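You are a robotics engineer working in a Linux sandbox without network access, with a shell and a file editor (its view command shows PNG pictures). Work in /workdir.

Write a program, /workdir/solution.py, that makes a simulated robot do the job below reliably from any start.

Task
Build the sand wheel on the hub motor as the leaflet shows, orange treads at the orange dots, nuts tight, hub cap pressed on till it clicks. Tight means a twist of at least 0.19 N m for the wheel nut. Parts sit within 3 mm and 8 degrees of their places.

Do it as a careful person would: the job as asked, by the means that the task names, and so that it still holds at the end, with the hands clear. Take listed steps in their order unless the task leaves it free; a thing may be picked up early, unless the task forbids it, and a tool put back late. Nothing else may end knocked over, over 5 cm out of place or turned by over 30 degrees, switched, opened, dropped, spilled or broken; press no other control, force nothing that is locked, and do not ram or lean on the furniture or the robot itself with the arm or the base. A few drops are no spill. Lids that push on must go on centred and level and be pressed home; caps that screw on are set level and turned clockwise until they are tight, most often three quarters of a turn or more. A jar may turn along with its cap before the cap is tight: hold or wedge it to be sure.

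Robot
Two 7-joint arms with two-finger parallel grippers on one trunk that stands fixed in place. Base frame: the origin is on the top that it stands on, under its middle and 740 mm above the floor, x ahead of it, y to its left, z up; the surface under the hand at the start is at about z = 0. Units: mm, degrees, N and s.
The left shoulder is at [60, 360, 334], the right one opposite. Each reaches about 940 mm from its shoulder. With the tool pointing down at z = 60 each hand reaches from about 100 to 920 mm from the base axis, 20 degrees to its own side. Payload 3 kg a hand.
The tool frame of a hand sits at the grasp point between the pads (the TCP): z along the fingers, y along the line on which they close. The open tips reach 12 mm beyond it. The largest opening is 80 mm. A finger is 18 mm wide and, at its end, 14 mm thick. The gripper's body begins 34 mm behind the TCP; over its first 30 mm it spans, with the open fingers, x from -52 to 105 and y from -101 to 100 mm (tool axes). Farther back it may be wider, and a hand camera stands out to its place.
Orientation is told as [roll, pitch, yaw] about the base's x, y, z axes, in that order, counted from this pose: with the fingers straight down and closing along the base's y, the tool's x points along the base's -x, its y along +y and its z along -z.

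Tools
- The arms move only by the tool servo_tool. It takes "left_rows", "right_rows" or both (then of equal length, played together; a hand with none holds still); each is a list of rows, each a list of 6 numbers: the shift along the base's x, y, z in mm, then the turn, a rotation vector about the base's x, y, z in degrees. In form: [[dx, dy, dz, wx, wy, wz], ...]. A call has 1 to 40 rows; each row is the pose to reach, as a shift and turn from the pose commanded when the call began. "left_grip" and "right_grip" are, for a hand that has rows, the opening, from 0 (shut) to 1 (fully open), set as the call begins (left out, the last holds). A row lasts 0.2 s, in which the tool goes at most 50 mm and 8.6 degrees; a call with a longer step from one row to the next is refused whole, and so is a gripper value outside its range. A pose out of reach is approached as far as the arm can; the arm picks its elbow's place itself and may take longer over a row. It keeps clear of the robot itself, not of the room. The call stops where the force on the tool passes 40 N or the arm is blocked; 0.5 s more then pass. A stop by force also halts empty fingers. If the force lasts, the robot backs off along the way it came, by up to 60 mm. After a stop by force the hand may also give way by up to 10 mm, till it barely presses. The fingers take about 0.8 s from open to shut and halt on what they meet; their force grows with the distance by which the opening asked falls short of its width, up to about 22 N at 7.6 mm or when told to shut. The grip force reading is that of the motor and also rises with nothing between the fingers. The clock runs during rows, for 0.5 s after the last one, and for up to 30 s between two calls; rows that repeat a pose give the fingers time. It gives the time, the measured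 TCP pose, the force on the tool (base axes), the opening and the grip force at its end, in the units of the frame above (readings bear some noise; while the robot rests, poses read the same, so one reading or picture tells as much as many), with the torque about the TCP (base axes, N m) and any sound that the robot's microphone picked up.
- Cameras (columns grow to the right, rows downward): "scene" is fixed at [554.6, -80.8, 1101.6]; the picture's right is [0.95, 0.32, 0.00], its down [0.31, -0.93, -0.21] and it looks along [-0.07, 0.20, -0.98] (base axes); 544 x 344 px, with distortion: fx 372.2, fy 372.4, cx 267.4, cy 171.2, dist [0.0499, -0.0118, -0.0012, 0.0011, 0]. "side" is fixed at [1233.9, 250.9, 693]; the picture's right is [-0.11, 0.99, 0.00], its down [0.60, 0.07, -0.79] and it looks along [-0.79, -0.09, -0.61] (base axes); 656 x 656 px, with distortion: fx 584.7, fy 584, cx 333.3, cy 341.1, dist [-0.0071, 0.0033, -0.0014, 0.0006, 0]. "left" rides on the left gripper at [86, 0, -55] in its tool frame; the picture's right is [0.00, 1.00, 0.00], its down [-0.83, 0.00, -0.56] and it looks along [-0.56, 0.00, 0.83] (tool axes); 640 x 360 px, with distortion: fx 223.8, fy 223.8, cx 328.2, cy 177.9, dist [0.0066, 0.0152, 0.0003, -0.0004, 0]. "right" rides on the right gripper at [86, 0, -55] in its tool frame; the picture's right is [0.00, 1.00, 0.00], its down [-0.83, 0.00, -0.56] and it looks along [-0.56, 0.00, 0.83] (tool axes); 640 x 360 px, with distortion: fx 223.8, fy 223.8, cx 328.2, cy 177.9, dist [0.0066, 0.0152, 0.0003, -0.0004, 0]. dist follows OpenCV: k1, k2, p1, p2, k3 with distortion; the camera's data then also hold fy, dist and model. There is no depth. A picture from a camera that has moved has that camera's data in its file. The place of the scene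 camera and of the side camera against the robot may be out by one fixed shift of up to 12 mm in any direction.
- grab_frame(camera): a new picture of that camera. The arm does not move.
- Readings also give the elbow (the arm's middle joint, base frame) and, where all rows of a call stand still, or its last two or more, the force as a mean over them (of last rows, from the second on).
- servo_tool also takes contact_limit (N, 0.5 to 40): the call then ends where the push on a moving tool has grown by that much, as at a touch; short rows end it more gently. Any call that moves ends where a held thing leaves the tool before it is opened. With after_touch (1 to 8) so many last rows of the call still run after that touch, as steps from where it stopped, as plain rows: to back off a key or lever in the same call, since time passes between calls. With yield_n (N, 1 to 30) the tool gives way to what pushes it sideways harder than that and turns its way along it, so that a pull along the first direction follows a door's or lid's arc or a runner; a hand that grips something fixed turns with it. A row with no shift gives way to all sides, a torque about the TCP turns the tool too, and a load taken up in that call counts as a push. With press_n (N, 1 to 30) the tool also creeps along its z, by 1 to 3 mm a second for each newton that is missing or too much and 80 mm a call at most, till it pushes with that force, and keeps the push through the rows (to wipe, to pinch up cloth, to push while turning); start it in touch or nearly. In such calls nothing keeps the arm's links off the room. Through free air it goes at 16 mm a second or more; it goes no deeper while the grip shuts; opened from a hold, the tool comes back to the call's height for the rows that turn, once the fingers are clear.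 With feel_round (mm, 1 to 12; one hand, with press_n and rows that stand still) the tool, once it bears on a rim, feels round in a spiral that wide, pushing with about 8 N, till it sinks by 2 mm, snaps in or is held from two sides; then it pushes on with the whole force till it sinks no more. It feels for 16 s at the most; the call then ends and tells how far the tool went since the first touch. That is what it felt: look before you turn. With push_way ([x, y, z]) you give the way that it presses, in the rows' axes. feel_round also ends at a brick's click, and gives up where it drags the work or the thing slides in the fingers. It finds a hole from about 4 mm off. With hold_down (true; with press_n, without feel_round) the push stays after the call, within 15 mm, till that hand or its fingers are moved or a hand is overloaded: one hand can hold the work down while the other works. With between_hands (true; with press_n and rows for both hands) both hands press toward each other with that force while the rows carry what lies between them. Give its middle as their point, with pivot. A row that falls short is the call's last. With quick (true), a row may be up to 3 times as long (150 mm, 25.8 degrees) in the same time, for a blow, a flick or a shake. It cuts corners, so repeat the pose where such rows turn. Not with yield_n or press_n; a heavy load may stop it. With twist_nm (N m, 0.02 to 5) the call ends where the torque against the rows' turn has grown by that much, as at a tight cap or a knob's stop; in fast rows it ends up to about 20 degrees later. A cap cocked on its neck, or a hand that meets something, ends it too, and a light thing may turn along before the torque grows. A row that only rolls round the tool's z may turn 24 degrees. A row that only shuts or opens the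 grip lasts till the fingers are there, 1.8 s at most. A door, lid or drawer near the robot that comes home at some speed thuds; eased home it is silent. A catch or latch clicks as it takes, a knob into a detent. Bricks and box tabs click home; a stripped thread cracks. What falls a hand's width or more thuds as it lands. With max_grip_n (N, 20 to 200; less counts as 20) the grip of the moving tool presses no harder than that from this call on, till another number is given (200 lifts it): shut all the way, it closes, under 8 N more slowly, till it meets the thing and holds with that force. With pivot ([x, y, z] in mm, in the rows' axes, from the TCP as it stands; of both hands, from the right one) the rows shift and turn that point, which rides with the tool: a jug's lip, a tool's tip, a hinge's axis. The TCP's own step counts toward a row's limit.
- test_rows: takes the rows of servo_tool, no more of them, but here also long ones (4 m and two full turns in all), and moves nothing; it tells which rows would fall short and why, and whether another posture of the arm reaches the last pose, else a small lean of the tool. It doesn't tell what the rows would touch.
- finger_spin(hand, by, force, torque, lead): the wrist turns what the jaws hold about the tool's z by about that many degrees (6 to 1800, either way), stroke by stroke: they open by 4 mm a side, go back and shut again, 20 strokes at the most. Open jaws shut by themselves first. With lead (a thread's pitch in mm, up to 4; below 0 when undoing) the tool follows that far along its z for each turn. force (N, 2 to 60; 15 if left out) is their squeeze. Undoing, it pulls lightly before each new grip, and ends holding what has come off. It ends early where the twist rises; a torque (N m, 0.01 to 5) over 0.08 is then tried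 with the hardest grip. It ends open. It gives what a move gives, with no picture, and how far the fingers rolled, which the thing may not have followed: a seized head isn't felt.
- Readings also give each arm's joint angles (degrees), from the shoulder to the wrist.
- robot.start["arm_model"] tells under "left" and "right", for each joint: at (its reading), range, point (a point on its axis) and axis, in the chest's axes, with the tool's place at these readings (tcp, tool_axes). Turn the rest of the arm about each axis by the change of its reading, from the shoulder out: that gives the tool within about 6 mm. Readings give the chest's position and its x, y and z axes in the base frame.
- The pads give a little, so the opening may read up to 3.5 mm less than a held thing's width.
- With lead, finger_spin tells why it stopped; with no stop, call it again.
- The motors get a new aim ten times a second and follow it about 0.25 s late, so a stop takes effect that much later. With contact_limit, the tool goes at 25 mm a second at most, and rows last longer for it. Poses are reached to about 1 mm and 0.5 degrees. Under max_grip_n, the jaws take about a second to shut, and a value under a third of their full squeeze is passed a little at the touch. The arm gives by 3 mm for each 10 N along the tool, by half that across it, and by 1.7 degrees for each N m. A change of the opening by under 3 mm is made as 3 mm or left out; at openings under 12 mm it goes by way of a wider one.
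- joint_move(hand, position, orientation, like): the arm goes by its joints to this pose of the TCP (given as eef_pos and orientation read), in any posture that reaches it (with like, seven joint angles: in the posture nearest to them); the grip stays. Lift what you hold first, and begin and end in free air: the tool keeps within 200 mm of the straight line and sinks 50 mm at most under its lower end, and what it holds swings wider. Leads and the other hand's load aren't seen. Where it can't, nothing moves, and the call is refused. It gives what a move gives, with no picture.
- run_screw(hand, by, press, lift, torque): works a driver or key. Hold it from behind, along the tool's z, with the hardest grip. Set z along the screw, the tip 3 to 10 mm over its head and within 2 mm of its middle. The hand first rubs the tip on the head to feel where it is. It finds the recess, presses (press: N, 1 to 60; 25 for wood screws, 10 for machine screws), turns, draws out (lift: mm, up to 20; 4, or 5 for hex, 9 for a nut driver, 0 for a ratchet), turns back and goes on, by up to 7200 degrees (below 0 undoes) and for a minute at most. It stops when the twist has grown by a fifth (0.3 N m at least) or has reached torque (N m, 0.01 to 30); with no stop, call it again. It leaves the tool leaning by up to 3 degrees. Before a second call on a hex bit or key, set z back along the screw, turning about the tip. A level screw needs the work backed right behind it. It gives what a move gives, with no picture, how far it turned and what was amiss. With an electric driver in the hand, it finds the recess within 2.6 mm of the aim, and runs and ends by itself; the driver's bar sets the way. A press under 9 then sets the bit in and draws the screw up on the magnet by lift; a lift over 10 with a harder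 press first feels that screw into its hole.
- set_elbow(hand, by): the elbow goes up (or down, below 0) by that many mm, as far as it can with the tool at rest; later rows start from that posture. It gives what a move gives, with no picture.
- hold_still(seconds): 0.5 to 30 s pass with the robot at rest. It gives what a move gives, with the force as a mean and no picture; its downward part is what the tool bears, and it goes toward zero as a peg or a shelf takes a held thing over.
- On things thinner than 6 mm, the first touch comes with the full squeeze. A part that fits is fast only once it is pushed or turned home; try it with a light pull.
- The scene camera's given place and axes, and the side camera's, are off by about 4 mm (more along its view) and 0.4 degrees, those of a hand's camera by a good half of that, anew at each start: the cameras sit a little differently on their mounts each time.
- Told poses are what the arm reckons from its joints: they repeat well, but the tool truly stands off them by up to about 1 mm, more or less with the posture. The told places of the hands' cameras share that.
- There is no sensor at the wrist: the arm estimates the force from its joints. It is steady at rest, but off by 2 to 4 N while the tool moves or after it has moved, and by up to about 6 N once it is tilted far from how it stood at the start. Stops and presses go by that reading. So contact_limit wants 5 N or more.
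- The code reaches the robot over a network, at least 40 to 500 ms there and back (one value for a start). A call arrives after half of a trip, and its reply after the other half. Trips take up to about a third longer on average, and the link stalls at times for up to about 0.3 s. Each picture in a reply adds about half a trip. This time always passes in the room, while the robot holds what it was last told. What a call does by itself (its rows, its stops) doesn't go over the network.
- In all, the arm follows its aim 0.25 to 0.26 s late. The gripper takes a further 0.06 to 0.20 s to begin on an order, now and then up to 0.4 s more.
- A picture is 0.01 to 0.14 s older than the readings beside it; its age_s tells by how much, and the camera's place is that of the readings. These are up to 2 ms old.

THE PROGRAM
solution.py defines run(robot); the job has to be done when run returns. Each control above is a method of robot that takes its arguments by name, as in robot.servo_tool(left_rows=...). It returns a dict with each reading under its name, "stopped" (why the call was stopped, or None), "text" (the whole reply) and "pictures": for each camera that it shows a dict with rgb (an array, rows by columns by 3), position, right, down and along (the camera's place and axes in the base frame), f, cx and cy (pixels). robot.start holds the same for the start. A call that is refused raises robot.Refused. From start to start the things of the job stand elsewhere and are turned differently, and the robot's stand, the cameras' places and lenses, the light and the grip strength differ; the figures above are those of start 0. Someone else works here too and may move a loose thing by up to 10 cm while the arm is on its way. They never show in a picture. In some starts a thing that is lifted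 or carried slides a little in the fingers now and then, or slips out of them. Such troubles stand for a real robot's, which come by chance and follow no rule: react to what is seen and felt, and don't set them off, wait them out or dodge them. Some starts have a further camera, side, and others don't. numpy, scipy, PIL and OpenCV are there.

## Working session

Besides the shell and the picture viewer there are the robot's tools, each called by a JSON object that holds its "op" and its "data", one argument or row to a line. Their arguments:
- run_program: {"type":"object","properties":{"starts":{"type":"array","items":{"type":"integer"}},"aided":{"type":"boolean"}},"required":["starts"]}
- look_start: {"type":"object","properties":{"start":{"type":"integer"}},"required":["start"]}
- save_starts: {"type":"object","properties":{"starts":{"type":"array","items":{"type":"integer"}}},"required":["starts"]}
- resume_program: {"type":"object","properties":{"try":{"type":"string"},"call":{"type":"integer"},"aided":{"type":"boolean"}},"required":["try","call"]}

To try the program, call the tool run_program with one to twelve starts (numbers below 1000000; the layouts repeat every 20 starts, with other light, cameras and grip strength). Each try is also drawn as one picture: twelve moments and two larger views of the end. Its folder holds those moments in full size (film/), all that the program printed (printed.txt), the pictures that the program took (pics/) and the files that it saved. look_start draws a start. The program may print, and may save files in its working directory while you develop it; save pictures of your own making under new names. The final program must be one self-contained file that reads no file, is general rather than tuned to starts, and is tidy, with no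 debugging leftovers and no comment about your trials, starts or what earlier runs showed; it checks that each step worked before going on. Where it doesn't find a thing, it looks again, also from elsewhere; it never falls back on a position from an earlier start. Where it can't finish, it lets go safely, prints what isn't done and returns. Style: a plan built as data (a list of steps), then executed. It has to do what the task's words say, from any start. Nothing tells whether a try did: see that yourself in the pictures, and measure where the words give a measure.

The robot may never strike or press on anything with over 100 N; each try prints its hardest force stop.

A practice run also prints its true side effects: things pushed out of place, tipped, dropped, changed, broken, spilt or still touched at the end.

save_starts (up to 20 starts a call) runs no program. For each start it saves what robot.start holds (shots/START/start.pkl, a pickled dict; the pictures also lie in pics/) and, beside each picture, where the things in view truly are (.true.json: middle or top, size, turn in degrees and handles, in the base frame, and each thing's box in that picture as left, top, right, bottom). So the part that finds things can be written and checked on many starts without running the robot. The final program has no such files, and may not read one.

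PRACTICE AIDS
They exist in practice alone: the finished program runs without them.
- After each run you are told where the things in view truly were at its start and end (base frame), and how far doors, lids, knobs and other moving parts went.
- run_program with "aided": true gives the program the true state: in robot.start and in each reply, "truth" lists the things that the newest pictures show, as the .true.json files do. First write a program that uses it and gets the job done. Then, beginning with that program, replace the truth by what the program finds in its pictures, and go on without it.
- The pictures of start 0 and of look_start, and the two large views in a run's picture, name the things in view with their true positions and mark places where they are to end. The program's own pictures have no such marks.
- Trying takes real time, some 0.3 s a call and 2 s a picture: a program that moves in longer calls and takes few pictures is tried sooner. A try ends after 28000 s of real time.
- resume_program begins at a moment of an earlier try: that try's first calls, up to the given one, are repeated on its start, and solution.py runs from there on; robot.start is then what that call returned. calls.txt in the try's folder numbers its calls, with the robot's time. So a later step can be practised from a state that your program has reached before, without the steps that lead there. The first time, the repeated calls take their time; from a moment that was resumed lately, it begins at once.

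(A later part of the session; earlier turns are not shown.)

{"op": "run_program", "data": {
  "starts": [100,101,102,103,104,105,106,107,129,130,135,138]
}}

```text
start 100: the program ran to its end; ended at 1735 s after 730 calls; force stops 0; side effects: none; picture: runs/047_start100/film.png
truly, at the start (base frame, mm): slotted rim middle [712.0, -38.0, 25.0], turned -160.0 degrees; orange tread middle [687.0, 89.0, 41.0], turned 90.0 degrees; black tread middle [770.0, 89.0, 41.0], turned 90.0 degrees; black tread middle [604.0, 89.0, 41.0], turned 90.0 degrees; orange tread middle [528.0, 149.0, 40.0], turned -65.0 degrees; black tread middle [806.0, 165.0, 40.0], turned -171.0 degrees; black tread middle [668.0, 245.0, 29.0], turned 127.0 degrees; orange tread middle [213.0, 89.0, 41.0], turned 90.0 degrees; black tread middle [296.0, 89.0, 41.0], turned 90.0 degrees; black tread middle [130.0, 89.0, 41.0], turned 90.0 degrees; outer rim middle [188.0, -38.0, 23.0], turned 165.0 degrees; wheel nut middle [308.0, 241.0, 12.0], turned 136.0 degrees; wheel nut middle [257.0, 186.0, 23.0], turned -176.0 degrees; wheel nut middle [164.0, 154.0, 23.0], turned -145.0 degrees; hub cap middle [80.0, 209.0, 12.0], turned 163.0 degrees; wheel leaflet middle [379.0, -275.0, 133.0], turned 174.0 degrees
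truly, at the end (base frame, mm): slotted rim middle [449.0, 10.0, 71.0], turned -60.0 degrees; orange tread middle [513.0, -27.0, 86.0], turned -31.0 degrees; black tread middle [522.0, 23.0, 86.0], turned 10.0 degrees; black tread middle [474.0, -59.0, 86.0], turned -70.0 degrees; orange tread middle [385.0, -26.0, 86.0], turned -150.0 degrees; black tread middle [377.0, 24.0, 86.0], turned 170.0 degrees; black tread middle [424.0, -59.0, 86.0], turned -110.0 degrees; orange tread middle [450.0, 85.0, 86.0], turned 90.0 degrees; black tread middle [498.0, 67.0, 86.0], turned 50.0 degrees; black tread middle [402.0, 67.0, 86.0], turned 129.0 degrees; outer rim middle [450.0, 10.0, 121.0], turned 179.0 degrees; wheel nut middle [411.0, -11.0, 133.0], turned -72.0 degrees; wheel nut middle [450.0, 55.0, 133.0], turned 94.0 degrees; wheel nut middle [488.0, -12.0, 133.0], turned -83.0 degrees; hub cap middle [450.0, 11.0, 140.0], turned 172.0 degrees; wheel leaflet middle [379.0, -275.0, 133.0], turned 174.0 degrees
find the hub motor
calibrate the hand cameras
look for the parts
make room round the motor
put the slotted rim on the studs
put an orange tread in slot 1
put an orange tread in slot 4
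put an orange tread in slot 7
put a black tread in slot 2
put a black tread in slot 3
put a black tread in slot 5
put a black tread in slot 6
put a black tread in slot 8
put a black tread in slot 9
check the treads
put the outer rim on
set nut 1 on its stud
screw nut 1 down
set nut 2 on its stud
screw nut 2 down
set nut 3 on its stud
screw nut 3 down
tighten nut 1
tighten nut 2
tighten nut 3
set the hub cap on
press the hub cap home
clear the hands
The wheel is built.

start 101: the program ran to its end; ended at 2153 s after 809 calls; force stops 0; side effects: none; picture: runs/047_start101/film.png
truly, at the start (base frame, mm): slotted rim middle [699.0, -35.0, 25.0], turned -81.0 degrees; orange tread middle [687.0, 90.0, 41.0], turned 90.0 degrees; black tread middle [770.0, 90.0, 41.0], turned 90.0 degrees; black tread middle [604.0, 89.0, 41.0], turned 90.0 degrees; orange tread middle [570.0, 240.0, 14.0], turned -14.0 degrees; black tread middle [776.0, 242.0, 14.0], turned -99.0 degrees; black tread middle [720.0, 207.0, 18.0], turned -113.0 degrees; orange tread middle [213.0, 89.0, 41.0], turned 90.0 degrees; black tread middle [296.0, 89.0, 41.0], turned 90.0 degrees; black tread middle [130.0, 89.0, 41.0], turned 90.0 degrees; outer rim middle [188.0, -38.0, 23.0], turned 165.0 degrees; wheel nut middle [278.0, 203.0, 12.0], turned 50.0 degrees; wheel nut middle [230.0, 130.0, 23.0], turned -92.0 degrees; wheel nut middle [208.0, 221.0, 12.0], turned 131.0 degrees; hub cap middle [53.0, 194.0, 12.0], turned -111.0 degrees; hub motor middle [450.0, 10.0, 71.0], turned -180.0 degrees
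truly, at the end (base frame, mm): slotted rim middle [449.0, 10.0, 71.0], turned -60.0 degrees; orange tread middle [449.0, 84.0, 86.0], turned 90.0 degrees; black tread middle [376.0, 23.0, 86.0], turned 169.0 degrees; black tread middle [402.0, 67.0, 86.0], turned 130.0 degrees; orange tread middle [513.0, -27.0, 86.0], turned -30.0 degrees; black tread middle [497.0, 67.0, 86.0], turned 50.0 degrees; black tread middle [522.0, 23.0, 86.0], turned 10.0 degrees; orange tread middle [385.0, -27.0, 86.0], turned -150.0 degrees; black tread middle [423.0, -59.0, 86.0], turned -109.0 degrees; black tread middle [474.0, -60.0, 86.0], turned -70.0 degrees; outer rim middle [449.0, 10.0, 121.0], turned -60.0 degrees; wheel nut middle [450.0, 54.0, 133.0], turned -36.0 degrees; wheel nut middle [487.0, -13.0, 133.0], turned 105.0 degrees; wheel nut middle [411.0, -12.0, 133.0], turned 9.0 degrees; hub cap middle [449.0, 10.0, 139.0], turned -177.0 degrees; wheel leaflet middle [412.0, -258.0, 133.0], turned -175.0 degrees
find the hub motor
calibrate the hand cameras
look for the parts
make room round the motor
put the slotted rim on the studs
put an orange tread in slot 1
put an orange tread in slot 4
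put an orange tread in slot 7
put a black tread in slot 2
put a black tread in slot 3
put a black tread in slot 5
put a black tread in slot 6
put a black tread in slot 8
put a black tread in slot 9
check the treads
put the outer rim on
set nut 1 on its stud
screw nut 1 down
set nut 2 on its stud
screw nut 2 down
set nut 3 on its stud
screw nut 3 down
tighten nut 1
tighten nut 2
tighten nut 3
set the hub cap on
press the hub cap home
clear the hands
The wheel is built.

start 102: the program ran to its end; ended at 1955 s after 815 calls; force stops 0; side effects: none; picture: runs/047_start102/film.png
truly, at the start (base frame, mm): slotted rim middle [712.0, -38.0, 25.0], turned -160.0 degrees; orange tread middle [687.0, 90.0, 41.0], turned 90.0 degrees; black tread middle [770.0, 90.0, 41.0], turned 90.0 degrees; black tread middle [552.0, 53.0, 40.0], turned -160.0 degrees; orange tread middle [636.0, 175.0, 40.0], turned -123.0 degrees; black tread middle [750.0, 235.0, 14.0], turned 149.0 degrees; black tread middle [698.0, 244.0, 24.0], turned 9.0 degrees; orange tread middle [213.0, 89.0, 41.0], turned 90.0 degrees; black tread middle [296.0, 89.0, 41.0], turned 90.0 degrees; black tread middle [130.0, 89.0, 41.0], turned 90.0 degrees; outer rim middle [188.0, -38.0, 23.0], turned 165.0 degrees; wheel nut middle [297.0, 174.0, 23.0], turned 57.0 degrees; wheel nut middle [258.0, 249.0, 12.0], turned -105.0 degrees; wheel nut middle [170.0, 143.0, 23.0], turned 64.0 degrees; hub cap middle [71.0, 176.0, 12.0], turned -40.0 degrees; hub motor middle [450.0, 10.0, 71.0], turned -180.0 degrees
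truly, at the end (base frame, mm): slotted rim middle [450.0, 11.0, 71.0], turned 60.0 degrees; orange tread middle [450.0, 85.0, 86.0], turned 90.0 degrees; black tread middle [377.0, 24.0, 86.0], turned 169.0 degrees; black tread middle [403.0, 68.0, 86.0], turned 129.0 degrees; orange tread middle [514.0, -26.0, 86.0], turned -30.0 degrees; black tread middle [475.0, -58.0, 86.0], turned -70.0 degrees; black tread middle [424.0, -58.0, 86.0], turned -111.0 degrees; orange tread middle [385.0, -25.0, 86.0], turned -151.0 degrees; black tread middle [523.0, 24.0, 86.0], turned 10.0 degrees; black tread middle [498.0, 68.0, 86.0], turned 49.0 degrees; outer rim middle [449.0, 11.0, 121.0], turned 59.0 degrees; wheel nut middle [488.0, -12.0, 133.0], turned 25.0 degrees; wheel nut middle [450.0, 55.0, 133.0], turned 99.0 degrees; wheel nut middle [412.0, -11.0, 133.0], turned 35.0 degrees; hub cap middle [449.0, 11.0, 139.0], turned 21.0 degrees; wheel leaflet middle [426.0, -285.0, 133.0], turned 180.0 degrees
find the hub motor
calibrate the hand cameras
look for the parts
make room round the motor
put the slotted rim on the studs
put an orange tread in slot 1
put an orange tread in slot 4
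put an orange tread in slot 7
put a black tread in slot 2
put a black tread in slot 3
put a black tread in slot 5
put a black tread in slot 6
put a black tread in slot 8
put a black tread in slot 9
check the treads
put the outer rim on
set nut 1 on its stud
screw nut 1 down
set nut 2 on its stud
screw nut 2 down
set nut 3 on its stud
the wheel nut stopped 10 mm over its seat
screw nut 3 down
tighten nut 1
tighten nut 2
tighten nut 3
set the hub cap on
the hub cap stopped 5 mm over its seat
press the hub cap home
clear the hands
The wheel is built.

start 103: the program ran to its end; ended at 2012 s after 850 calls; force stops 0; side effects: none; picture: runs/047_start103/film.png
truly, at the start (base frame, mm): slotted rim middle [712.0, -38.0, 25.0], turned -160.0 degrees; orange tread middle [687.0, 89.0, 41.0], turned 90.0 degrees; black tread middle [770.0, 89.0, 41.0], turned 90.0 degrees; black tread middle [556.0, 39.0, 40.0], turned -177.0 degrees; orange tread middle [599.0, 212.0, 29.0], turned 114.0 degrees; black tread middle [866.0, 189.0, 15.0], turned 99.0 degrees; black tread middle [655.0, 225.0, 14.0], turned -124.0 degrees; orange tread middle [213.0, 89.0, 41.0], turned 90.0 degrees; black tread middle [322.0, 43.0, 40.0], turned 19.0 degrees; black tread middle [130.0, 89.0, 41.0], turned 90.0 degrees; outer rim middle [188.0, -38.0, 23.0], turned 165.0 degrees; wheel nut middle [302.0, 181.0, 23.0], turned -135.0 degrees; wheel nut middle [277.0, 128.0, 23.0], turned 157.0 degrees; wheel nut middle [218.0, 252.0, 12.0], turned 61.0 degrees; hub cap middle [138.0, 247.0, 12.0], turned -103.0 degrees; wheel leaflet middle [432.0, -275.0, 133.0], turned 172.0 degrees
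truly, at the end (base frame, mm): slotted rim middle [449.0, 11.0, 71.0], turned -61.0 degrees; orange tread middle [513.0, -28.0, 86.0], turned -32.0 degrees; black tread middle [473.0, -59.0, 86.0], turned -70.0 degrees; black tread middle [423.0, -58.0, 86.0], turned -111.0 degrees; orange tread middle [385.0, -25.0, 86.0], turned -151.0 degrees; black tread middle [403.0, 69.0, 86.0], turned 130.0 degrees; black tread middle [377.0, 25.0, 86.0], turned 169.0 degrees; orange tread middle [451.0, 85.0, 86.0], turned 89.0 degrees; black tread middle [498.0, 66.0, 86.0], turned 49.0 degrees; black tread middle [523.0, 22.0, 86.0], turned 9.0 degrees; outer rim middle [449.0, 11.0, 121.0], turned 59.0 degrees; wheel nut middle [487.0, -12.0, 133.0], turned -161.0 degrees; wheel nut middle [450.0, 54.0, 133.0], turned -44.0 degrees; wheel nut middle [411.0, -11.0, 133.0], turned 25.0 degrees; hub cap middle [449.0, 11.0, 139.0], turned 116.0 degrees; wheel leaflet middle [432.0, -275.0, 133.0], turned 172.0 degrees
find the hub motor
calibrate the hand cameras
look for the parts
make room round the motor
put the slotted rim on the studs
put an orange tread in slot 1
put an orange tread in slot 4
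put an orange tread in slot 7
put a black tread in slot 2
put a black tread in slot 3
put a black tread in slot 5
put a black tread in slot 6
put a black tread in slot 8
put a black tread in slot 9
  trouble: the black tread can't be passed on as it is held; it has to be set down and taken anew
put a black tread in slot 9
check the treads
put the outer rim on
set nut 1 on its stud
screw nut 1 down
set nut 2 on its stud
screw nut 2 down
set nut 3 on its stud
the wheel nut stopped 11 mm over its seat
screw nut 3 down
tighten nut 1
tighten nut 2
tighten nut 3
set the hub cap on
press the hub cap home
clear the hands
The wheel is built.

start 104: the program ran to its end; ended at 1864 s after 791 calls; force stops 0; side effects: none; picture: runs/047_start104/film.png
truly, at the start (base frame, mm): slotted rim middle [712.0, -38.0, 25.0], turned -160.0 degrees; orange tread middle [687.0, 90.0, 41.0], turned 90.0 degrees; black tread middle [770.0, 90.0, 41.0], turned 90.0 degrees; black tread middle [554.0, 89.0, 40.0], turned 32.0 degrees; orange tread middle [532.0, 234.0, 29.0], turned -49.0 degrees; black tread middle [788.0, 215.0, 16.0], turned 89.0 degrees; black tread middle [707.0, 297.0, 14.0], turned 91.0 degrees; orange tread middle [213.0, 89.0, 41.0], turned 90.0 degrees; black tread middle [296.0, 89.0, 41.0], turned 90.0 degrees; black tread middle [130.0, 89.0, 41.0], turned 90.0 degrees; outer rim middle [188.0, -38.0, 23.0], turned 165.0 degrees; wheel nut middle [298.0, 181.0, 23.0], turned -148.0 degrees; wheel nut middle [230.0, 239.0, 12.0], turned 90.0 degrees; wheel nut middle [186.0, 179.0, 23.0], turned -78.0 degrees; hub cap middle [128.0, 208.0, 12.0], turned 86.0 degrees; wheel leaflet middle [466.0, -267.0, 133.0], turned 179.0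 degrees
truly, at the end (base frame, mm): slotted rim middle [450.0, 10.0, 71.0], turned -61.0 degrees; orange tread middle [514.0, -29.0, 86.0], turned -31.0 degrees; black tread middle [474.0, -60.0, 86.0], turned -71.0 degrees; black tread middle [377.0, 25.0, 86.0], turned 170.0 degrees; orange tread middle [385.0, -26.0, 86.0], turned -151.0 degrees; black tread middle [404.0, 68.0, 86.0], turned 129.0 degrees; black tread middle [499.0, 66.0, 86.0], turned 49.0 degrees; orange tread middle [451.0, 84.0, 86.0], turned 89.0 degrees; black tread middle [423.0, -59.0, 86.0], turned -111.0 degrees; black tread middle [523.0, 22.0, 86.0], turned 9.0 degrees; outer rim middle [450.0, 9.0, 121.0], turned 179.0 degrees; wheel nut middle [450.0, 54.0, 133.0], turned 73.0 degrees; wheel nut middle [488.0, -13.0, 133.0], turned -41.0 degrees; wheel nut middle [412.0, -12.0, 133.0], turned -104.0 degrees; hub cap middle [450.0, 9.0, 140.0], turned 89.0 degrees; wheel leaflet middle [466.0, -267.0, 133.0], turned 179.0 degrees
find the hub motor
calibrate the hand cameras
look for the parts
make room round the motor
put the slotted rim on the studs
put an orange tread in slot 1
put an orange tread in slot 4
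put an orange tread in slot 7
put a black tread in slot 2
put a black tread in slot 3
put a black tread in slot 5
put a black tread in slot 6
put a black tread in slot 8
put a black tread in slot 9
  trouble: the black tread can't be passed on as it is held; it has to be set down and taken anew
put a black tread in slot 9
check the treads
put the outer rim on
set nut 1 on its stud
screw nut 1 down
set nut 2 on its stud
screw nut 2 down
set nut 3 on its stud
screw nut 3 down
tighten nut 1
tighten nut 2
tighten nut 3
set the hub cap on
press the hub cap home
clear the hands
The wheel is built.

start 105: the program ran to its end; ended at 1739 s after 795 calls; force stops 0; side effects: none; picture: runs/047_start105/film.png
truly, at the start (base frame, mm): slotted rim middle [763.0, -98.0, 25.0], turned -5.0 degrees; orange tread middle [682.0, 132.0, 32.0], turned -94.0 degrees; black tread middle [770.0, 90.0, 41.0], turned 90.0 degrees; black tread middle [604.0, 89.0, 41.0], turned 90.0 degrees; orange tread middle [537.0, 246.0, 29.0], turned -116.0 degrees; black tread middle [765.0, 210.0, 29.0], turned 90.0 degrees; black tread middle [618.0, 247.0, 14.0], turned 96.0 degrees; orange tread middle [213.0, 89.0, 41.0], turned 90.0 degrees; black tread middle [296.0, 89.0, 41.0], turned 90.0 degrees; black tread middle [130.0, 89.0, 41.0], turned 90.0 degrees; outer rim middle [188.0, -38.0, 23.0], turned 165.0 degrees; wheel nut middle [315.0, 152.0, 23.0], turned -180.0 degrees; wheel nut middle [253.0, 248.0, 12.0], turned -115.0 degrees; wheel nut middle [202.0, 182.0, 23.0], turned -46.0 degrees; hub cap middle [43.0, 138.0, 12.0], turned -143.0 degrees; wheel leaflet middle [437.0, -251.0, 133.0], turned 180.0 degrees
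truly, at the end (base frame, mm): slotted rim middle [449.0, 10.0, 71.0], turned 60.0 degrees; orange tread middle [513.0, -28.0, 86.0], turned -30.0 degrees; black tread middle [376.0, 23.0, 86.0], turned 170.0 degrees; black tread middle [402.0, 67.0, 86.0], turned 130.0 degrees; orange tread middle [450.0, 84.0, 86.0], turned 91.0 degrees; black tread middle [423.0, -60.0, 86.0], turned -110.0 degrees; black tread middle [497.0, 66.0, 86.0], turned 50.0 degrees; orange tread middle [385.0, -26.0, 86.0], turned -150.0 degrees; black tread middle [474.0, -60.0, 86.0], turned -70.0 degrees; black tread middle [522.0, 22.0, 86.0], turned 10.0 degrees; outer rim middle [449.0, 9.0, 121.0], turned 60.0 degrees; wheel nut middle [411.0, -12.0, 133.0], turned 174.0 degrees; wheel nut middle [488.0, -12.0, 133.0], turned 155.0 degrees; wheel nut middle [450.0, 54.0, 133.0], turned -125.0 degrees; hub cap middle [449.0, 9.0, 139.0], turned 51.0 degrees; wheel leaflet middle [437.0, -251.0, 133.0], turned 180.0 degrees
find the hub motor
calibrate the hand cameras
look for the parts
make room round the motor
put the slotted rim on the studs
put an orange tread in slot 1
put an orange tread in slot 4
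put an orange tread in slot 7
put a black tread in slot 2
put a black tread in slot 3
put a black tread in slot 5
put a black tread in slot 6
put a black tread in slot 8
the black tread stopped 9 mm over its seat
put a black tread in slot 9
check the treads
put the outer rim on
  trouble: the outer rim has slid too far in the fingers to be seated
put the outer rim on
set nut 1 on its stud
screw nut 1 down
set nut 2 on its stud
screw nut 2 down
set nut 3 on its stud
screw nut 3 down
tighten nut 1
tighten nut 2
tighten nut 3
set the hub cap on
press the hub cap home
clear the hands
The wheel is built.

start 106: the program ran to its end; ended at 2184 s after 772 calls; force stops 0; side effects: none; picture: runs/047_start106/film.png
truly, at the start (base frame, mm): slotted rim middle [712.0, -38.0, 25.0], turned -160.0 degrees; orange tread middle [687.0, 89.0, 41.0], turned 90.0 degrees; black tread middle [770.0, 89.0, 41.0], turned 90.0 degrees; black tread middle [571.0, 61.0, 40.0], turned -157.0 degrees; orange tread middle [618.0, 209.0, 29.0], turned -135.0 degrees; black tread middle [807.0, 169.0, 40.0], turned -170.0 degrees; black tread middle [672.0, 232.0, 14.0], turned 180.0 degrees; orange tread middle [213.0, 89.0, 41.0], turned 90.0 degrees; black tread middle [296.0, 89.0, 41.0], turned 90.0 degrees; black tread middle [130.0, 89.0, 41.0], turned 90.0 degrees; outer rim middle [188.0, -38.0, 23.0], turned 165.0 degrees; wheel nut middle [295.0, 140.0, 23.0], turned -173.0 degrees; wheel nut middle [255.0, 152.0, 23.0], turned 180.0 degrees; wheel nut middle [195.0, 226.0, 12.0], turned 90.0 degrees; hub cap middle [66.0, 125.0, 12.0], turned -37.0 degrees; wheel leaflet middle [443.0, -269.0, 133.0], turned -175.0 degrees
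truly, at the end (base frame, mm): slotted rim middle [450.0, 10.0, 71.0], turned 179.0 degrees; orange tread middle [385.0, -27.0, 86.0], turned -150.0 degrees; black tread middle [377.0, 23.0, 86.0], turned 170.0 degrees; black tread middle [498.0, 66.0, 86.0], turned 49.0 degrees; orange tread middle [451.0, 84.0, 86.0], turned 90.0 degrees; black tread middle [424.0, -60.0, 86.0], turned -111.0 degrees; black tread middle [523.0, 21.0, 86.0], turned 9.0 degrees; orange tread middle [514.0, -28.0, 86.0], turned -31.0 degrees; black tread middle [402.0, 67.0, 86.0], turned 130.0 degrees; black tread middle [475.0, -60.0, 86.0], turned -71.0 degrees; outer rim middle [449.0, 10.0, 121.0], turned 59.0 degrees; wheel nut middle [450.0, 54.0, 133.0], turned 111.0 degrees; wheel nut middle [487.0, -13.0, 133.0], turned -91.0 degrees; wheel nut middle [411.0, -12.0, 133.0], turned -89.0 degrees; hub cap middle [449.0, 10.0, 139.0], turned -35.0 degrees; wheel leaflet middle [443.0, -269.0, 133.0], turned -175.0 degrees
find the hub motor
calibrate the hand cameras
look for the parts
make room round the motor
put the slotted rim on the studs
put an orange tread in slot 1
put an orange tread in slot 4
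put an orange tread in slot 7
put a black tread in slot 2
the black tread stopped 9 mm over its seat
put a black tread in slot 3
put a black tread in slot 5
put a black tread in slot 6
put a black tread in slot 8
put a black tread in slot 9
  trouble: the black tread can't be passed on as it is held; it has to be set down and taken anew
put a black tread in slot 9
check the treads
put the outer rim on
set nut 1 on its stud
screw nut 1 down
set nut 2 on its stud
screw nut 2 down
set nut 3 on its stud
screw nut 3 down
tighten nut 1
tighten nut 2
tighten nut 3
set the hub cap on
press the hub cap home
clear the hands
The wheel is built.

start 107: the program ran to its end; ended at 1948 s after 849 calls; force stops 0; side effects: none; picture: runs/047_start107/film.png
truly, at the start (base frame, mm): slotted rim middle [712.0, -38.0, 25.0], turned -160.0 degrees; orange tread middle [687.0, 90.0, 41.0], turned 90.0 degrees; black tread middle [770.0, 90.0, 41.0], turned 90.0 degrees; black tread middle [537.0, 98.0, 25.0], turned -168.0 degrees; orange tread middle [479.0, 234.0, 14.0], turned -95.0 degrees; black tread middle [734.0, 242.0, 14.0], turned 15.0 degrees; black tread middle [681.0, 246.0, 14.0], turned 134.0 degrees; orange tread middle [213.0, 89.0, 41.0], turned 90.0 degrees; black tread middle [296.0, 89.0, 41.0], turned 90.0 degrees; black tread middle [130.0, 89.0, 41.0], turned 90.0 degrees; outer rim middle [188.0, -38.0, 23.0], turned 165.0 degrees; wheel nut middle [315.0, 152.0, 23.0], turned -180.0 degrees; wheel nut middle [260.0, 134.0, 23.0], turned 166.0 degrees; wheel nut middle [221.0, 209.0, 12.0], turned -51.0 degrees; hub cap middle [73.0, 232.0, 12.0], turned -172.0 degrees; wheel leaflet middle [464.0, -258.0, 133.0], turned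 -175.0 degrees
truly, at the end (base frame, mm): slotted rim middle [449.0, 9.0, 71.0], turned 59.0 degrees; orange tread middle [513.0, -29.0, 86.0], turned -31.0 degrees; black tread middle [523.0, 21.0, 86.0], turned 9.0 degrees; black tread middle [473.0, -61.0, 86.0], turned -70.0 degrees; orange tread middle [385.0, -27.0, 86.0], turned -151.0 degrees; black tread middle [423.0, -60.0, 86.0], turned -111.0 degrees; black tread middle [377.0, 23.0, 86.0], turned 170.0 degrees; orange tread middle [451.0, 83.0, 86.0], turned 89.0 degrees; black tread middle [498.0, 65.0, 86.0], turned 49.0 degrees; black tread middle [402.0, 66.0, 86.0], turned 129.0 degrees; outer rim middle [450.0, 9.0, 121.0], turned 60.0 degrees; wheel nut middle [488.0, -13.0, 133.0], turned -68.0 degrees; wheel nut middle [450.0, 53.0, 133.0], turned 53.0 degrees; wheel nut middle [411.0, -12.0, 133.0], turned -158.0 degrees; hub cap middle [450.0, 9.0, 139.0], turned -107.0 degrees; wheel leaflet middle [464.0, -258.0, 133.0], turned -175.0 degrees
find the hub motor
calibrate the hand cameras
look for the parts
make room round the motor
  trouble: the black tread at [533. 100.  29.] is not as it was seen before
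make room round the motor
put the slotted rim on the studs
put an orange tread in slot 1
put an orange tread in slot 4
put an orange tread in slot 7
put a black tread in slot 2
put a black tread in slot 3
put a black tread in slot 5
put a black tread in slot 6
  trouble: the black tread can't be passed on as it is held; it has to be set down and taken anew
put a black tread in slot 6
put a black tread in slot 8
put a black tread in slot 9
  trouble: the black tread can't be passed on as it is held; it has to be set down and taken anew
put a black tread in slot 9
check the treads
put the outer rim on
set nut 1 on its stud
screw nut 1 down
set nut 2 on its stud
screw nut 2 down
set nut 3 on its stud
screw nut 3 down
tighten nut 1
tighten nut 2
tighten nut 3
set the hub cap on
press the hub cap home
clear the hands
The wheel is built.

start 129: the program ran to its end; ended at 2199 s after 906 calls; force stops 0; side effects: none; picture: runs/047_start129/film.png
truly, at the start (base frame, mm): slotted rim middle [731.0, -40.0, 25.0], turned -93.0 degrees; orange tread middle [685.0, 89.0, 41.0], turned 90.0 degrees; black tread middle [770.0, 89.0, 41.0], turned 93.0 degrees; black tread middle [558.0, 58.0, 40.0], turned 49.0 degrees; orange tread middle [574.0, 204.0, 16.0], turned -58.0 degrees; black tread middle [729.0, 115.0, 31.0], turned 58.0 degrees; black tread middle [736.0, 240.0, 14.0], turned -176.0 degrees; orange tread middle [213.0, 89.0, 41.0], turned 90.0 degrees; black tread middle [296.0, 89.0, 41.0], turned 90.0 degrees; black tread middle [130.0, 89.0, 41.0], turned 90.0 degrees; outer rim middle [188.0, -38.0, 23.0], turned 165.0 degrees; wheel nut middle [315.0, 152.0, 23.0], turned -180.0 degrees; wheel nut middle [277.0, 220.0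, 12.0], turned -68.0 degrees; wheel nut middle [218.0, 211.0, 12.0], turned 70.0 degrees; hub cap middle [42.0, 161.0, 12.0], turned 150.0 degrees; wheel leaflet middle [426.0, -277.0, 133.0], turned 177.0 degrees
truly, at the end (base frame, mm): slotted rim middle [450.0, 10.0, 71.0], turned 59.0 degrees; orange tread middle [451.0, 84.0, 86.0], turned 91.0 degrees; black tread middle [475.0, -60.0, 86.0], turned -71.0 degrees; black tread middle [403.0, 67.0, 86.0], turned 129.0 degrees; orange tread middle [514.0, -28.0, 86.0], turned -31.0 degrees; black tread middle [377.0, 23.0, 86.0], turned 170.0 degrees; black tread middle [499.0, 66.0, 86.0], turned 49.0 degrees; orange tread middle [386.0, -27.0, 86.0], turned -151.0 degrees; black tread middle [424.0, -60.0, 86.0], turned -111.0 degrees; black tread middle [523.0, 22.0, 86.0], turned 9.0 degrees; outer rim middle [449.0, 10.0, 121.0], turned 59.0 degrees; wheel nut middle [488.0, -12.0, 133.0], turned 26.0 degrees; wheel nut middle [450.0, 54.0, 133.0], turned 166.0 degrees; wheel nut middle [411.0, -11.0, 133.0], turned -83.0 degrees; hub cap middle [449.0, 10.0, 139.0], turned 6.0 degrees; wheel leaflet middle [426.0, -277.0, 133.0], turned 177.0 degrees
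find the hub motor
calibrate the hand cameras
look for the parts
make room round the motor
put the slotted rim on the studs
put an orange tread in slot 1
put an orange tread in slot 4
put an orange tread in slot 7
put a black tread in slot 2
put a black tread in slot 3
put a black tread in slot 5
put a black tread in slot 6
put a black tread in slot 8
  trouble: the black tread at [725. 113.  24.] is not as it was seen before
put a black tread in slot 8
  trouble: the black tread can't be passed on as it is held; it has to be set down and taken anew
put a black tread in slot 8
the black tread stopped 10 mm over its seat
put a black tread in slot 9
  trouble: the black tread can't be passed on as it is held; it has to be set down and taken anew
put a black tread in slot 9
check the treads
put the outer rim on
  trouble: the outer rim slipped out of the left hand at [188. -38.  70.]
put the outer rim on
set nut 1 on its stud
screw nut 1 down
set nut 2 on its stud
screw nut 2 down
set nut 3 on its stud
screw nut 3 down
tighten nut 1
tighten nut 2
tighten nut 3
set the hub cap on
press the hub cap home
clear the hands
The wheel is built.

start 130: the program ran to its end; ended at 2041 s after 823 calls; force stops 0; side effects: none; picture: runs/047_start130/film.png
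truly, at the start (base frame, mm): slotted rim middle [788.0, -101.0, 25.0], turned -180.0 degrees; orange tread middle [687.0, 89.0, 41.0], turned 90.0 degrees; black tread middle [770.0, 89.0, 41.0], turned 90.0 degrees; black tread middle [559.0, 62.0, 40.0], turned -56.0 degrees; orange tread middle [535.0, 165.0, 25.0], turned -46.0 degrees; black tread middle [808.0, 257.0, 14.0], turned 101.0 degrees; black tread middle [650.0, 223.0, 29.0], turned -62.0 degrees; orange tread middle [213.0, 89.0, 41.0], turned 90.0 degrees; black tread middle [296.0, 89.0, 41.0], turned 90.0 degrees; black tread middle [130.0, 89.0, 41.0], turned 90.0 degrees; outer rim middle [188.0, -38.0, 23.0], turned 165.0 degrees; wheel nut middle [295.0, 235.0, 12.0], turned 110.0 degrees; wheel nut middle [268.0, 149.0, 23.0], turned 74.0 degrees; wheel nut middle [217.0, 214.0, 12.0], turned 37.0 degrees; hub cap middle [161.0, 236.0, 12.0], turned -42.0 degrees; hub motor middle [450.0, 10.0, 71.0], turned 180.0 degrees
truly, at the end (base frame, mm): slotted rim middle [450.0, 10.0, 71.0], turned -180.0 degrees; orange tread middle [450.0, 84.0, 86.0], turned 90.0 degrees; black tread middle [377.0, 23.0, 86.0], turned 170.0 degrees; black tread middle [498.0, 67.0, 86.0], turned 51.0 degrees; orange tread middle [515.0, -27.0, 86.0], turned -31.0 degrees; black tread middle [523.0, 23.0, 86.0], turned 10.0 degrees; black tread middle [403.0, 67.0, 86.0], turned 130.0 degrees; orange tread middle [386.0, -27.0, 86.0], turned -150.0 degrees; black tread middle [425.0, -59.0, 86.0], turned -109.0 degrees; black tread middle [476.0, -60.0, 86.0], turned -70.0 degrees; outer rim middle [450.0, 10.0, 121.0], turned -60.0 degrees; wheel nut middle [488.0, -12.0, 133.0], turned -22.0 degrees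; wheel nut middle [412.0, -12.0, 133.0], turned 68.0 degrees; wheel nut middle [450.0, 54.0, 133.0], turned -63.0 degrees; hub cap middle [450.0, 10.0, 140.0], turned -72.0 degrees; wheel leaflet middle [348.0, -248.0, 133.0], turned 179.0 degrees
find the hub motor
calibrate the hand cameras
look for the parts
make room round the motor
put the slotted rim on the studs
put an orange tread in slot 1
put an orange tread in slot 4
put an orange tread in slot 7
put a black tread in slot 2
  trouble: the black tread slipped out of the left hand at [557.  66.  95.]
put a black tread in slot 2
put a black tread in slot 3
put a black tread in slot 5
put a black tread in slot 6
the black tread stopped 8 mm over its seat
put a black tread in slot 8
put a black tread in slot 9
  trouble: the black tread can't be passed on as it is held; it has to be set down and taken anew
put a black tread in slot 9
check the treads
put the outer rim on
set nut 1 on its stud
the wheel nut stopped 9 mm over its seat
screw nut 1 down
set nut 2 on its stud
screw nut 2 down
set nut 3 on its stud
screw nut 3 down
tighten nut 1
tighten nut 2
tighten nut 3
set the hub cap on
press the hub cap home
clear the hands
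The wheel is built.

start 135: the program ran to its end; ended at 2292 s after 934 calls; force stops 1, the hardest at 54 N; side effects: none; picture: runs/047_start135/film.png
truly, at the start (base frame, mm): slotted rim middle [712.0, -38.0, 25.0], turned -160.0 degrees; orange tread middle [687.0, 89.0, 41.0], turned 90.0 degrees; black tread middle [787.0, 113.0, 40.0], turned -17.0 degrees; black tread middle [604.0, 89.0, 41.0], turned 90.0 degrees; orange tread middle [630.0, 236.0, 29.0], turned 92.0 degrees; black tread middle [775.0, 242.0, 24.0], turned -179.0 degrees; black tread middle [731.0, 244.0, 14.0], turned 70.0 degrees; orange tread middle [213.0, 89.0, 41.0], turned 90.0 degrees; black tread middle [352.0, 65.0, 25.0], turned -146.0 degrees; black tread middle [130.0, 89.0, 41.0], turned 90.0 degrees; outer rim middle [188.0, -38.0, 23.0], turned 165.0 degrees; wheel nut middle [310.0, 132.0, 23.0], turned 97.0 degrees; wheel nut middle [240.0, 202.0, 12.0], turned -85.0 degrees; wheel nut middle [195.0, 152.0, 23.0], turned 180.0 degrees; hub cap middle [77.0, 180.0, 14.0], turned 154.0 degrees; wheel leaflet middle [387.0, -250.0, 133.0], turned 177.0 degrees
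truly, at the end (base frame, mm): slotted rim middle [448.0, 10.0, 71.0], turned 179.0 degrees; orange tread middle [383.0, -26.0, 86.0], turned -151.0 degrees; black tread middle [375.0, 24.0, 86.0], turned 168.0 degrees; black tread middle [401.0, 68.0, 86.0], turned 129.0 degrees; orange tread middle [449.0, 85.0, 86.0], turned 89.0 degrees; black tread middle [497.0, 66.0, 86.0], turned 49.0 degrees; black tread middle [521.0, 22.0, 86.0], turned 9.0 degrees; orange tread middle [511.0, -29.0, 86.0], turned -31.0 degrees; black tread middle [471.0, -60.0, 86.0], turned -70.0 degrees; black tread middle [421.0, -59.0, 86.0], turned -111.0 degrees; outer rim middle [448.0, 11.0, 121.0], turned -61.0 degrees; wheel nut middle [410.0, -11.0, 133.0], turned -65.0 degrees; wheel nut middle [449.0, 54.0, 133.0], turned -175.0 degrees; wheel nut middle [486.0, -13.0, 133.0], turned 16.0 degrees; hub cap middle [448.0, 11.0, 139.0], turned -109.0 degrees; wheel leaflet middle [387.0, -250.0, 133.0], turned 177.0 degrees
find the hub motor
calibrate the hand cameras
look for the parts
make room round the motor
put the slotted rim on the studs
put an orange tread in slot 1
put an orange tread in slot 4
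put an orange tread in slot 7
put a black tread in slot 2
the black tread stopped 9 mm over its seat
put a black tread in slot 3
the black tread stopped 9 mm over its seat
put a black tread in slot 5
put a black tread in slot 6
put a black tread in slot 8
  trouble: the black tread can't be passed on as it is held; it has to be set down and taken anew
put a black tread in slot 8
put a black tread in slot 9
  trouble: the black tread can't be passed on as it is held; it has to be set down and taken anew
put a black tread in slot 9
check the treads
put the outer rim on
set nut 1 on its stud
the wheel nut stopped 9 mm over its seat
screw nut 1 down
set nut 2 on its stud
the wheel nut stopped 10 mm over its seat
screw nut 2 down
set nut 3 on its stud
screw nut 3 down
tighten nut 1
tighten nut 2
tighten nut 3
set the hub cap on
press the hub cap home
clear the hands
The wheel is built.

start 138: the program ran to its end; ended at 2005 s after 805 calls; force stops 0; side effects: none; picture: runs/047_start138/film.png
truly, at the start (base frame, mm): slotted rim middle [712.0, -38.0, 25.0], turned -160.0 degrees; orange tread middle [687.0, 89.0, 41.0], turned 90.0 degrees; black tread middle [770.0, 89.0, 41.0], turned 90.0 degrees; black tread middle [568.0, 47.0, 40.0], turned 90.0 degrees; orange tread middle [506.0, 151.0, 40.0], turned 110.0 degrees; black tread middle [716.0, 170.0, 31.0], turned -118.0 degrees; black tread middle [624.0, 218.0, 14.0], turned -131.0 degrees; orange tread middle [213.0, 89.0, 41.0], turned 90.0 degrees; black tread middle [352.0, 69.0, 25.0], turned 21.0 degrees; black tread middle [130.0, 89.0, 41.0], turned 90.0 degrees; outer rim middle [188.0, -38.0, 23.0], turned 165.0 degrees; wheel nut middle [315.0, 152.0, 23.0], turned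 180.0 degrees; wheel nut middle [299.0, 250.0, 12.0], turned -136.0 degrees; wheel nut middle [157.0, 203.0, 12.0], turned 11.0 degrees; hub cap middle [85.0, 203.0, 14.0], turned -48.0 degrees; wheel leaflet middle [414.0, -287.0, 133.0], turned -180.0 degrees
truly, at the end (base frame, mm): slotted rim middle [449.0, 9.0, 71.0], turned 59.0 degrees; orange tread middle [385.0, -27.0, 86.0], turned -150.0 degrees; black tread middle [497.0, 65.0, 86.0], turned 50.0 degrees; black tread middle [402.0, 66.0, 86.0], turned 129.0 degrees; orange tread middle [513.0, -28.0, 86.0], turned -31.0 degrees; black tread middle [376.0, 23.0, 86.0], turned 169.0 degrees; black tread middle [474.0, -61.0, 86.0], turned -71.0 degrees; orange tread middle [450.0, 83.0, 86.0], turned 90.0 degrees; black tread middle [423.0, -60.0, 86.0], turned -110.0 degrees; black tread middle [523.0, 21.0, 86.0], turned 9.0 degrees; outer rim middle [449.0, 9.0, 121.0], turned -60.0 degrees; wheel nut middle [411.0, -12.0, 133.0], turned 69.0 degrees; wheel nut middle [487.0, -13.0, 133.0], turned -70.0 degrees; wheel nut middle [450.0, 53.0, 133.0], turned -19.0 degrees; hub cap middle [449.0, 9.0, 139.0], turned -20.0 degrees; wheel leaflet middle [414.0, -287.0, 133.0], turned -180.0 degrees
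find the hub motor
calibrate the hand cameras
look for the parts
make room round the motor
put the slotted rim on the studs
put an orange tread in slot 1
put an orange tread in slot 4
put an orange tread in slot 7
put a black tread in slot 2
put a black tread in slot 3
put a black tread in slot 5
put a black tread in slot 6
put a black tread in slot 8
put a black tread in slot 9
  trouble: the black tread can't be passed on as it is held; it has to be set down and taken anew
put a black tread in slot 9
check the treads
put the outer rim on
set nut 1 on its stud
screw nut 1 down
set nut 2 on its stud
screw nut 2 down
set nut 3 on its stud
screw nut 3 down
tighten nut 1
tighten nut 2
tighten nut 3
set the hub cap on
press the hub cap home
clear the hands
The wheel is built.
```

```bash
cd /workdir; cmp solution.py dev/solution_047_clean.py && echo same
python3 - <<'EOF'
import glob,cv2,numpy as np
c=[]
for r in sorted(glob.glob('runs/047_start*')):
    f=sorted(glob.glob(r+'/film/*.png'))[-1]; im=cv2.resize(cv2.imread(f),(480,300)); cv2.putText(im,r[-3:],(5,20),0,0.7,(0,255,255),2); c.append(im)
    print(r[-3:],'joint_move',[l.split()[0] for l in open(r+'/calls.txt') if 'joint_move' in l],'spins',sum('finger_spin' in l for l in open(r+'/calls.txt')))
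cv2.imwrite('view/a.png',np.vstack([np.hstack(c[i:i+4]) for i in range(0,12,4)]))
L=[l.split() for l in open('runs/047_start135/calls.txt')]
out=[];p=0
for l in L:
    n,t,k=int(l[0]),float(l[1]),l[3]
    if 76<=n<=690: out.append(f"{str(n)+'|' if k!='servo_tool' else ''}{ {'servo_tool':'','grab_frame':'G','test_rows':'T','finger_spin':'SPIN','set_elbow':'E'}.get(k,k)}{'' if k in('grab_frame','test_rows') else f'{t-p:.1f}'}")
    p=t
print(' '.join(out))
EOF
```

```text
same
100 joint_move ['451'] spins 9
101 joint_move [] spins 11
102 joint_move [] spins 12
103 joint_move ['457'] spins 9
104 joint_move [] spins 10
105 joint_move ['552'] spins 11
106 joint_move [] spins 9
107 joint_move [] spins 11
129 joint_move ['292', '540'] spins 11
130 joint_move ['262'] spins 9
135 joint_move ['163', '543', '673'] spins 11
138 joint_move ['466', '540'] spins 10
76|T 3.1 78|T 4.3 80|G 1.4 2.9 2.1 1.8 1.3 86|G 87|T 5.9 89|G 3.3 2.6 1.3 2.0 1.5 95|G 96|T 4.4 98|G 2.9 3.0 2.1 1.8 1.3 104|G 105|T 2.8 107|G 1.6 1.9 110|G 1.7 5.0 1.9 1.6 115|G 116|T 4.2 118|T 3.3 120|G 1.3 3.0 2.2 1.7 1.3 126|G 127|T 2.4 129|G 1.6 3.1 132|G 1.6 2.3 1.4 1.9 1.5 138|G 139|T 2.2 141|G 1.3 3.0 2.1 1.8 1.3 147|G 148|T 4.9 150|G 1.4 3.2 153|G 1.7 2.1 1.3 2.0 1.5 159|G 160|T 4.1 2.4 163|joint_move3.1 164|T 4.7 166|G 1.3 3.0 2.2 1.8 1.3 172|G 173|T 4.7 175|G 1.5 3.2 178|G 1.6 2.2 1.3 2.0 1.5 184|G 185|T 1.8 187|G 1.4 2.9 2.2 1.7 1.3 193|G 194|T 2.8 196|G 1.5 3.1 199|G 1.8 1.6 1.4 1.1 1.2 205|G 1.7 2.0 1.3 2.0 1.5 211|G 212|T 3.9 214|T 3.9 216|G 1.4 3.0 1.9 1.8 1.4 222|G 223|T 6.2 225|G 1.4 3.2 228|G 1.7 1.6 1.4 1.1 1.2 234|G 1.7 2.1 1.4 1.9 1.6 240|G 241|T 2.3 243|G 244|T 4.0 246|G 247|T 6.3 249|G 250|T 6.9 252|T 5.9 254|G 1.5 3.0 2.1 1.7 1.4 260|G 261|T 7.5 263|G 1.4 3.2 266|G 1.7 2.0 1.4 1.9 1.6 272|G 273|T 5.9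 275|G 1.3 3.0 2.1 1.8 1.4 281|G 282|T 2.3 2.2 285|G 286|T 3.0 3.1 289|G 1.4 2.9 2.0 1.9 1.6 295|T 2.1 2.4 298|G 299|T 1.7 1.4 1.4 303|G 2.9 3.2 306|G 1.6 2.1 1.3 2.0 1.5 312|G 313|T 5.2 315|G 1.4 2.9 2.0 1.7 1.4 321|G 322|T 2.3 324|G 1.6 2.5 1.4 1.9 1.6 330|G 331|T 2.5 2.4 334|G 1.4 2.9 2.1 1.8 1.3 340|G 341|T 2.2 1.9 1.8 2.1 346|G 347|T 1.8 1.9 2.2 351|G 1.4 2.9 2.1 2.0 1.6 357|T 1.9 1.9 1.6 361|G 362|T 1.7 2.2 1.5 366|G 1.4 3.1 369|G 1.6 2.3 1.3 2.0 1.5 375|G 376|T 3.9 378|T 2.8 1.3 381|G 1.4 3.0 1.9 1.7 1.6 387|G 388|T 5.5 390|G 1.6 2.2 1.3 2.1 1.5 396|G 397|T 2.7 2.5 400|G 1.3 3.0 2.2 1.7 1.4 406|G 407|T 1.7 1.7 410|G 411|T 3.5 3.2 414|G 2.1 3.0 2.1 2.0 1.5 420|T 2.0 2.1 423|G 424|T 1.5 1.5 1.2 428|G 1.4 3.1 431|G 1.6 2.2 2.4 1.5 436|G 437|T 2.7 439|G 440|T 8.0 442|G 443|T 3.4 445|G 446|T 3.4 448|G 449|T 3.9 451|T 7.6 453|G 2.6 2.9 2.0 1.8 1.3 459|G 460|T 5.1 462|G 1.6 2.0 465|G 1.6 3.1 2.4 1.6 470|G 471|T 3.8 473|T 4.8 475|G 1.6 2.9 2.2 1.7 1.4 481|G 482|T 4.2 484|G 1.4 2.0 487|G 1.6 1.8 1.4 1.4 1.1 493|G 1.6 1.6 5.0 1.4 1.9 1.6 500|G 501|T 7.0 503|G 504|T 8.0 506|G 507|T 3.3 509|G 510|T 3.4 512|G 513|T 3.9 515|T 3.8 517|G 518|T 0.9 2.2 521|SPIN42.4 1.6 523|T 7.0 525|G 526|T 0.9 2.1 529|SPIN42.8 1.5 531|T 7.0 533|G 534|T 0.9 2.3 537|SPIN64.1 1.6 539|T 540|T 541|T 4.4 543|joint_move5.3 544|T 3.7 546|G 547|T 0.9 2.4 550|SPIN28.6 1.5 552|T 3.9 554|T 6.5 556|G 1.6 2.9 2.2 1.7 1.4 562|G 563|T 3.5 565|G 1.4 2.0 568|G 1.6 1.6 1.4 1.3 1.2 574|G 1.5 1.6 6.9 1.3 2.0 1.5 581|G 582|T 2.9 584|G 585|T 8.0 587|G 588|T 3.4 590|G 591|T 3.4 593|G 594|T 3.9 596|T 3.7 598|G 599|T 0.9 2.2 602|SPIN42.1 1.5 604|T 6.9 606|G 607|T 1.0 2.1 610|SPIN60.0 1.5 612|T 3.6 614|G 615|T 1.0 2.4 618|SPIN73.1 1.5 620|T 4.6 622|G 623|T 0.9 2.4 626|SPIN12.2 1.5 628|T 3.9 630|T 6.5 632|G 1.5 3.0 2.0 1.7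 1.3 638|G 639|T 2.8 641|G 1.4 1.9 644|G 1.6 1.7 1.4 1.9 1.7 650|G 651|T 5.4 653|T 3.3 655|G 656|T 1.0 2.3 659|SPIN42.6 1.6 661|T 7.0 663|G 664|T 1.1 2.3 667|SPIN60.8 1.6 669|T 670|T 671|T 4.4 673|joint_move5.8 674|T 3.4 676|G 677|T 1.0 2.3 680|SPIN22.5 1.6 682|T 6.4 684|G 685|T 0.9 2.4 2.1 2.2 1.9
```

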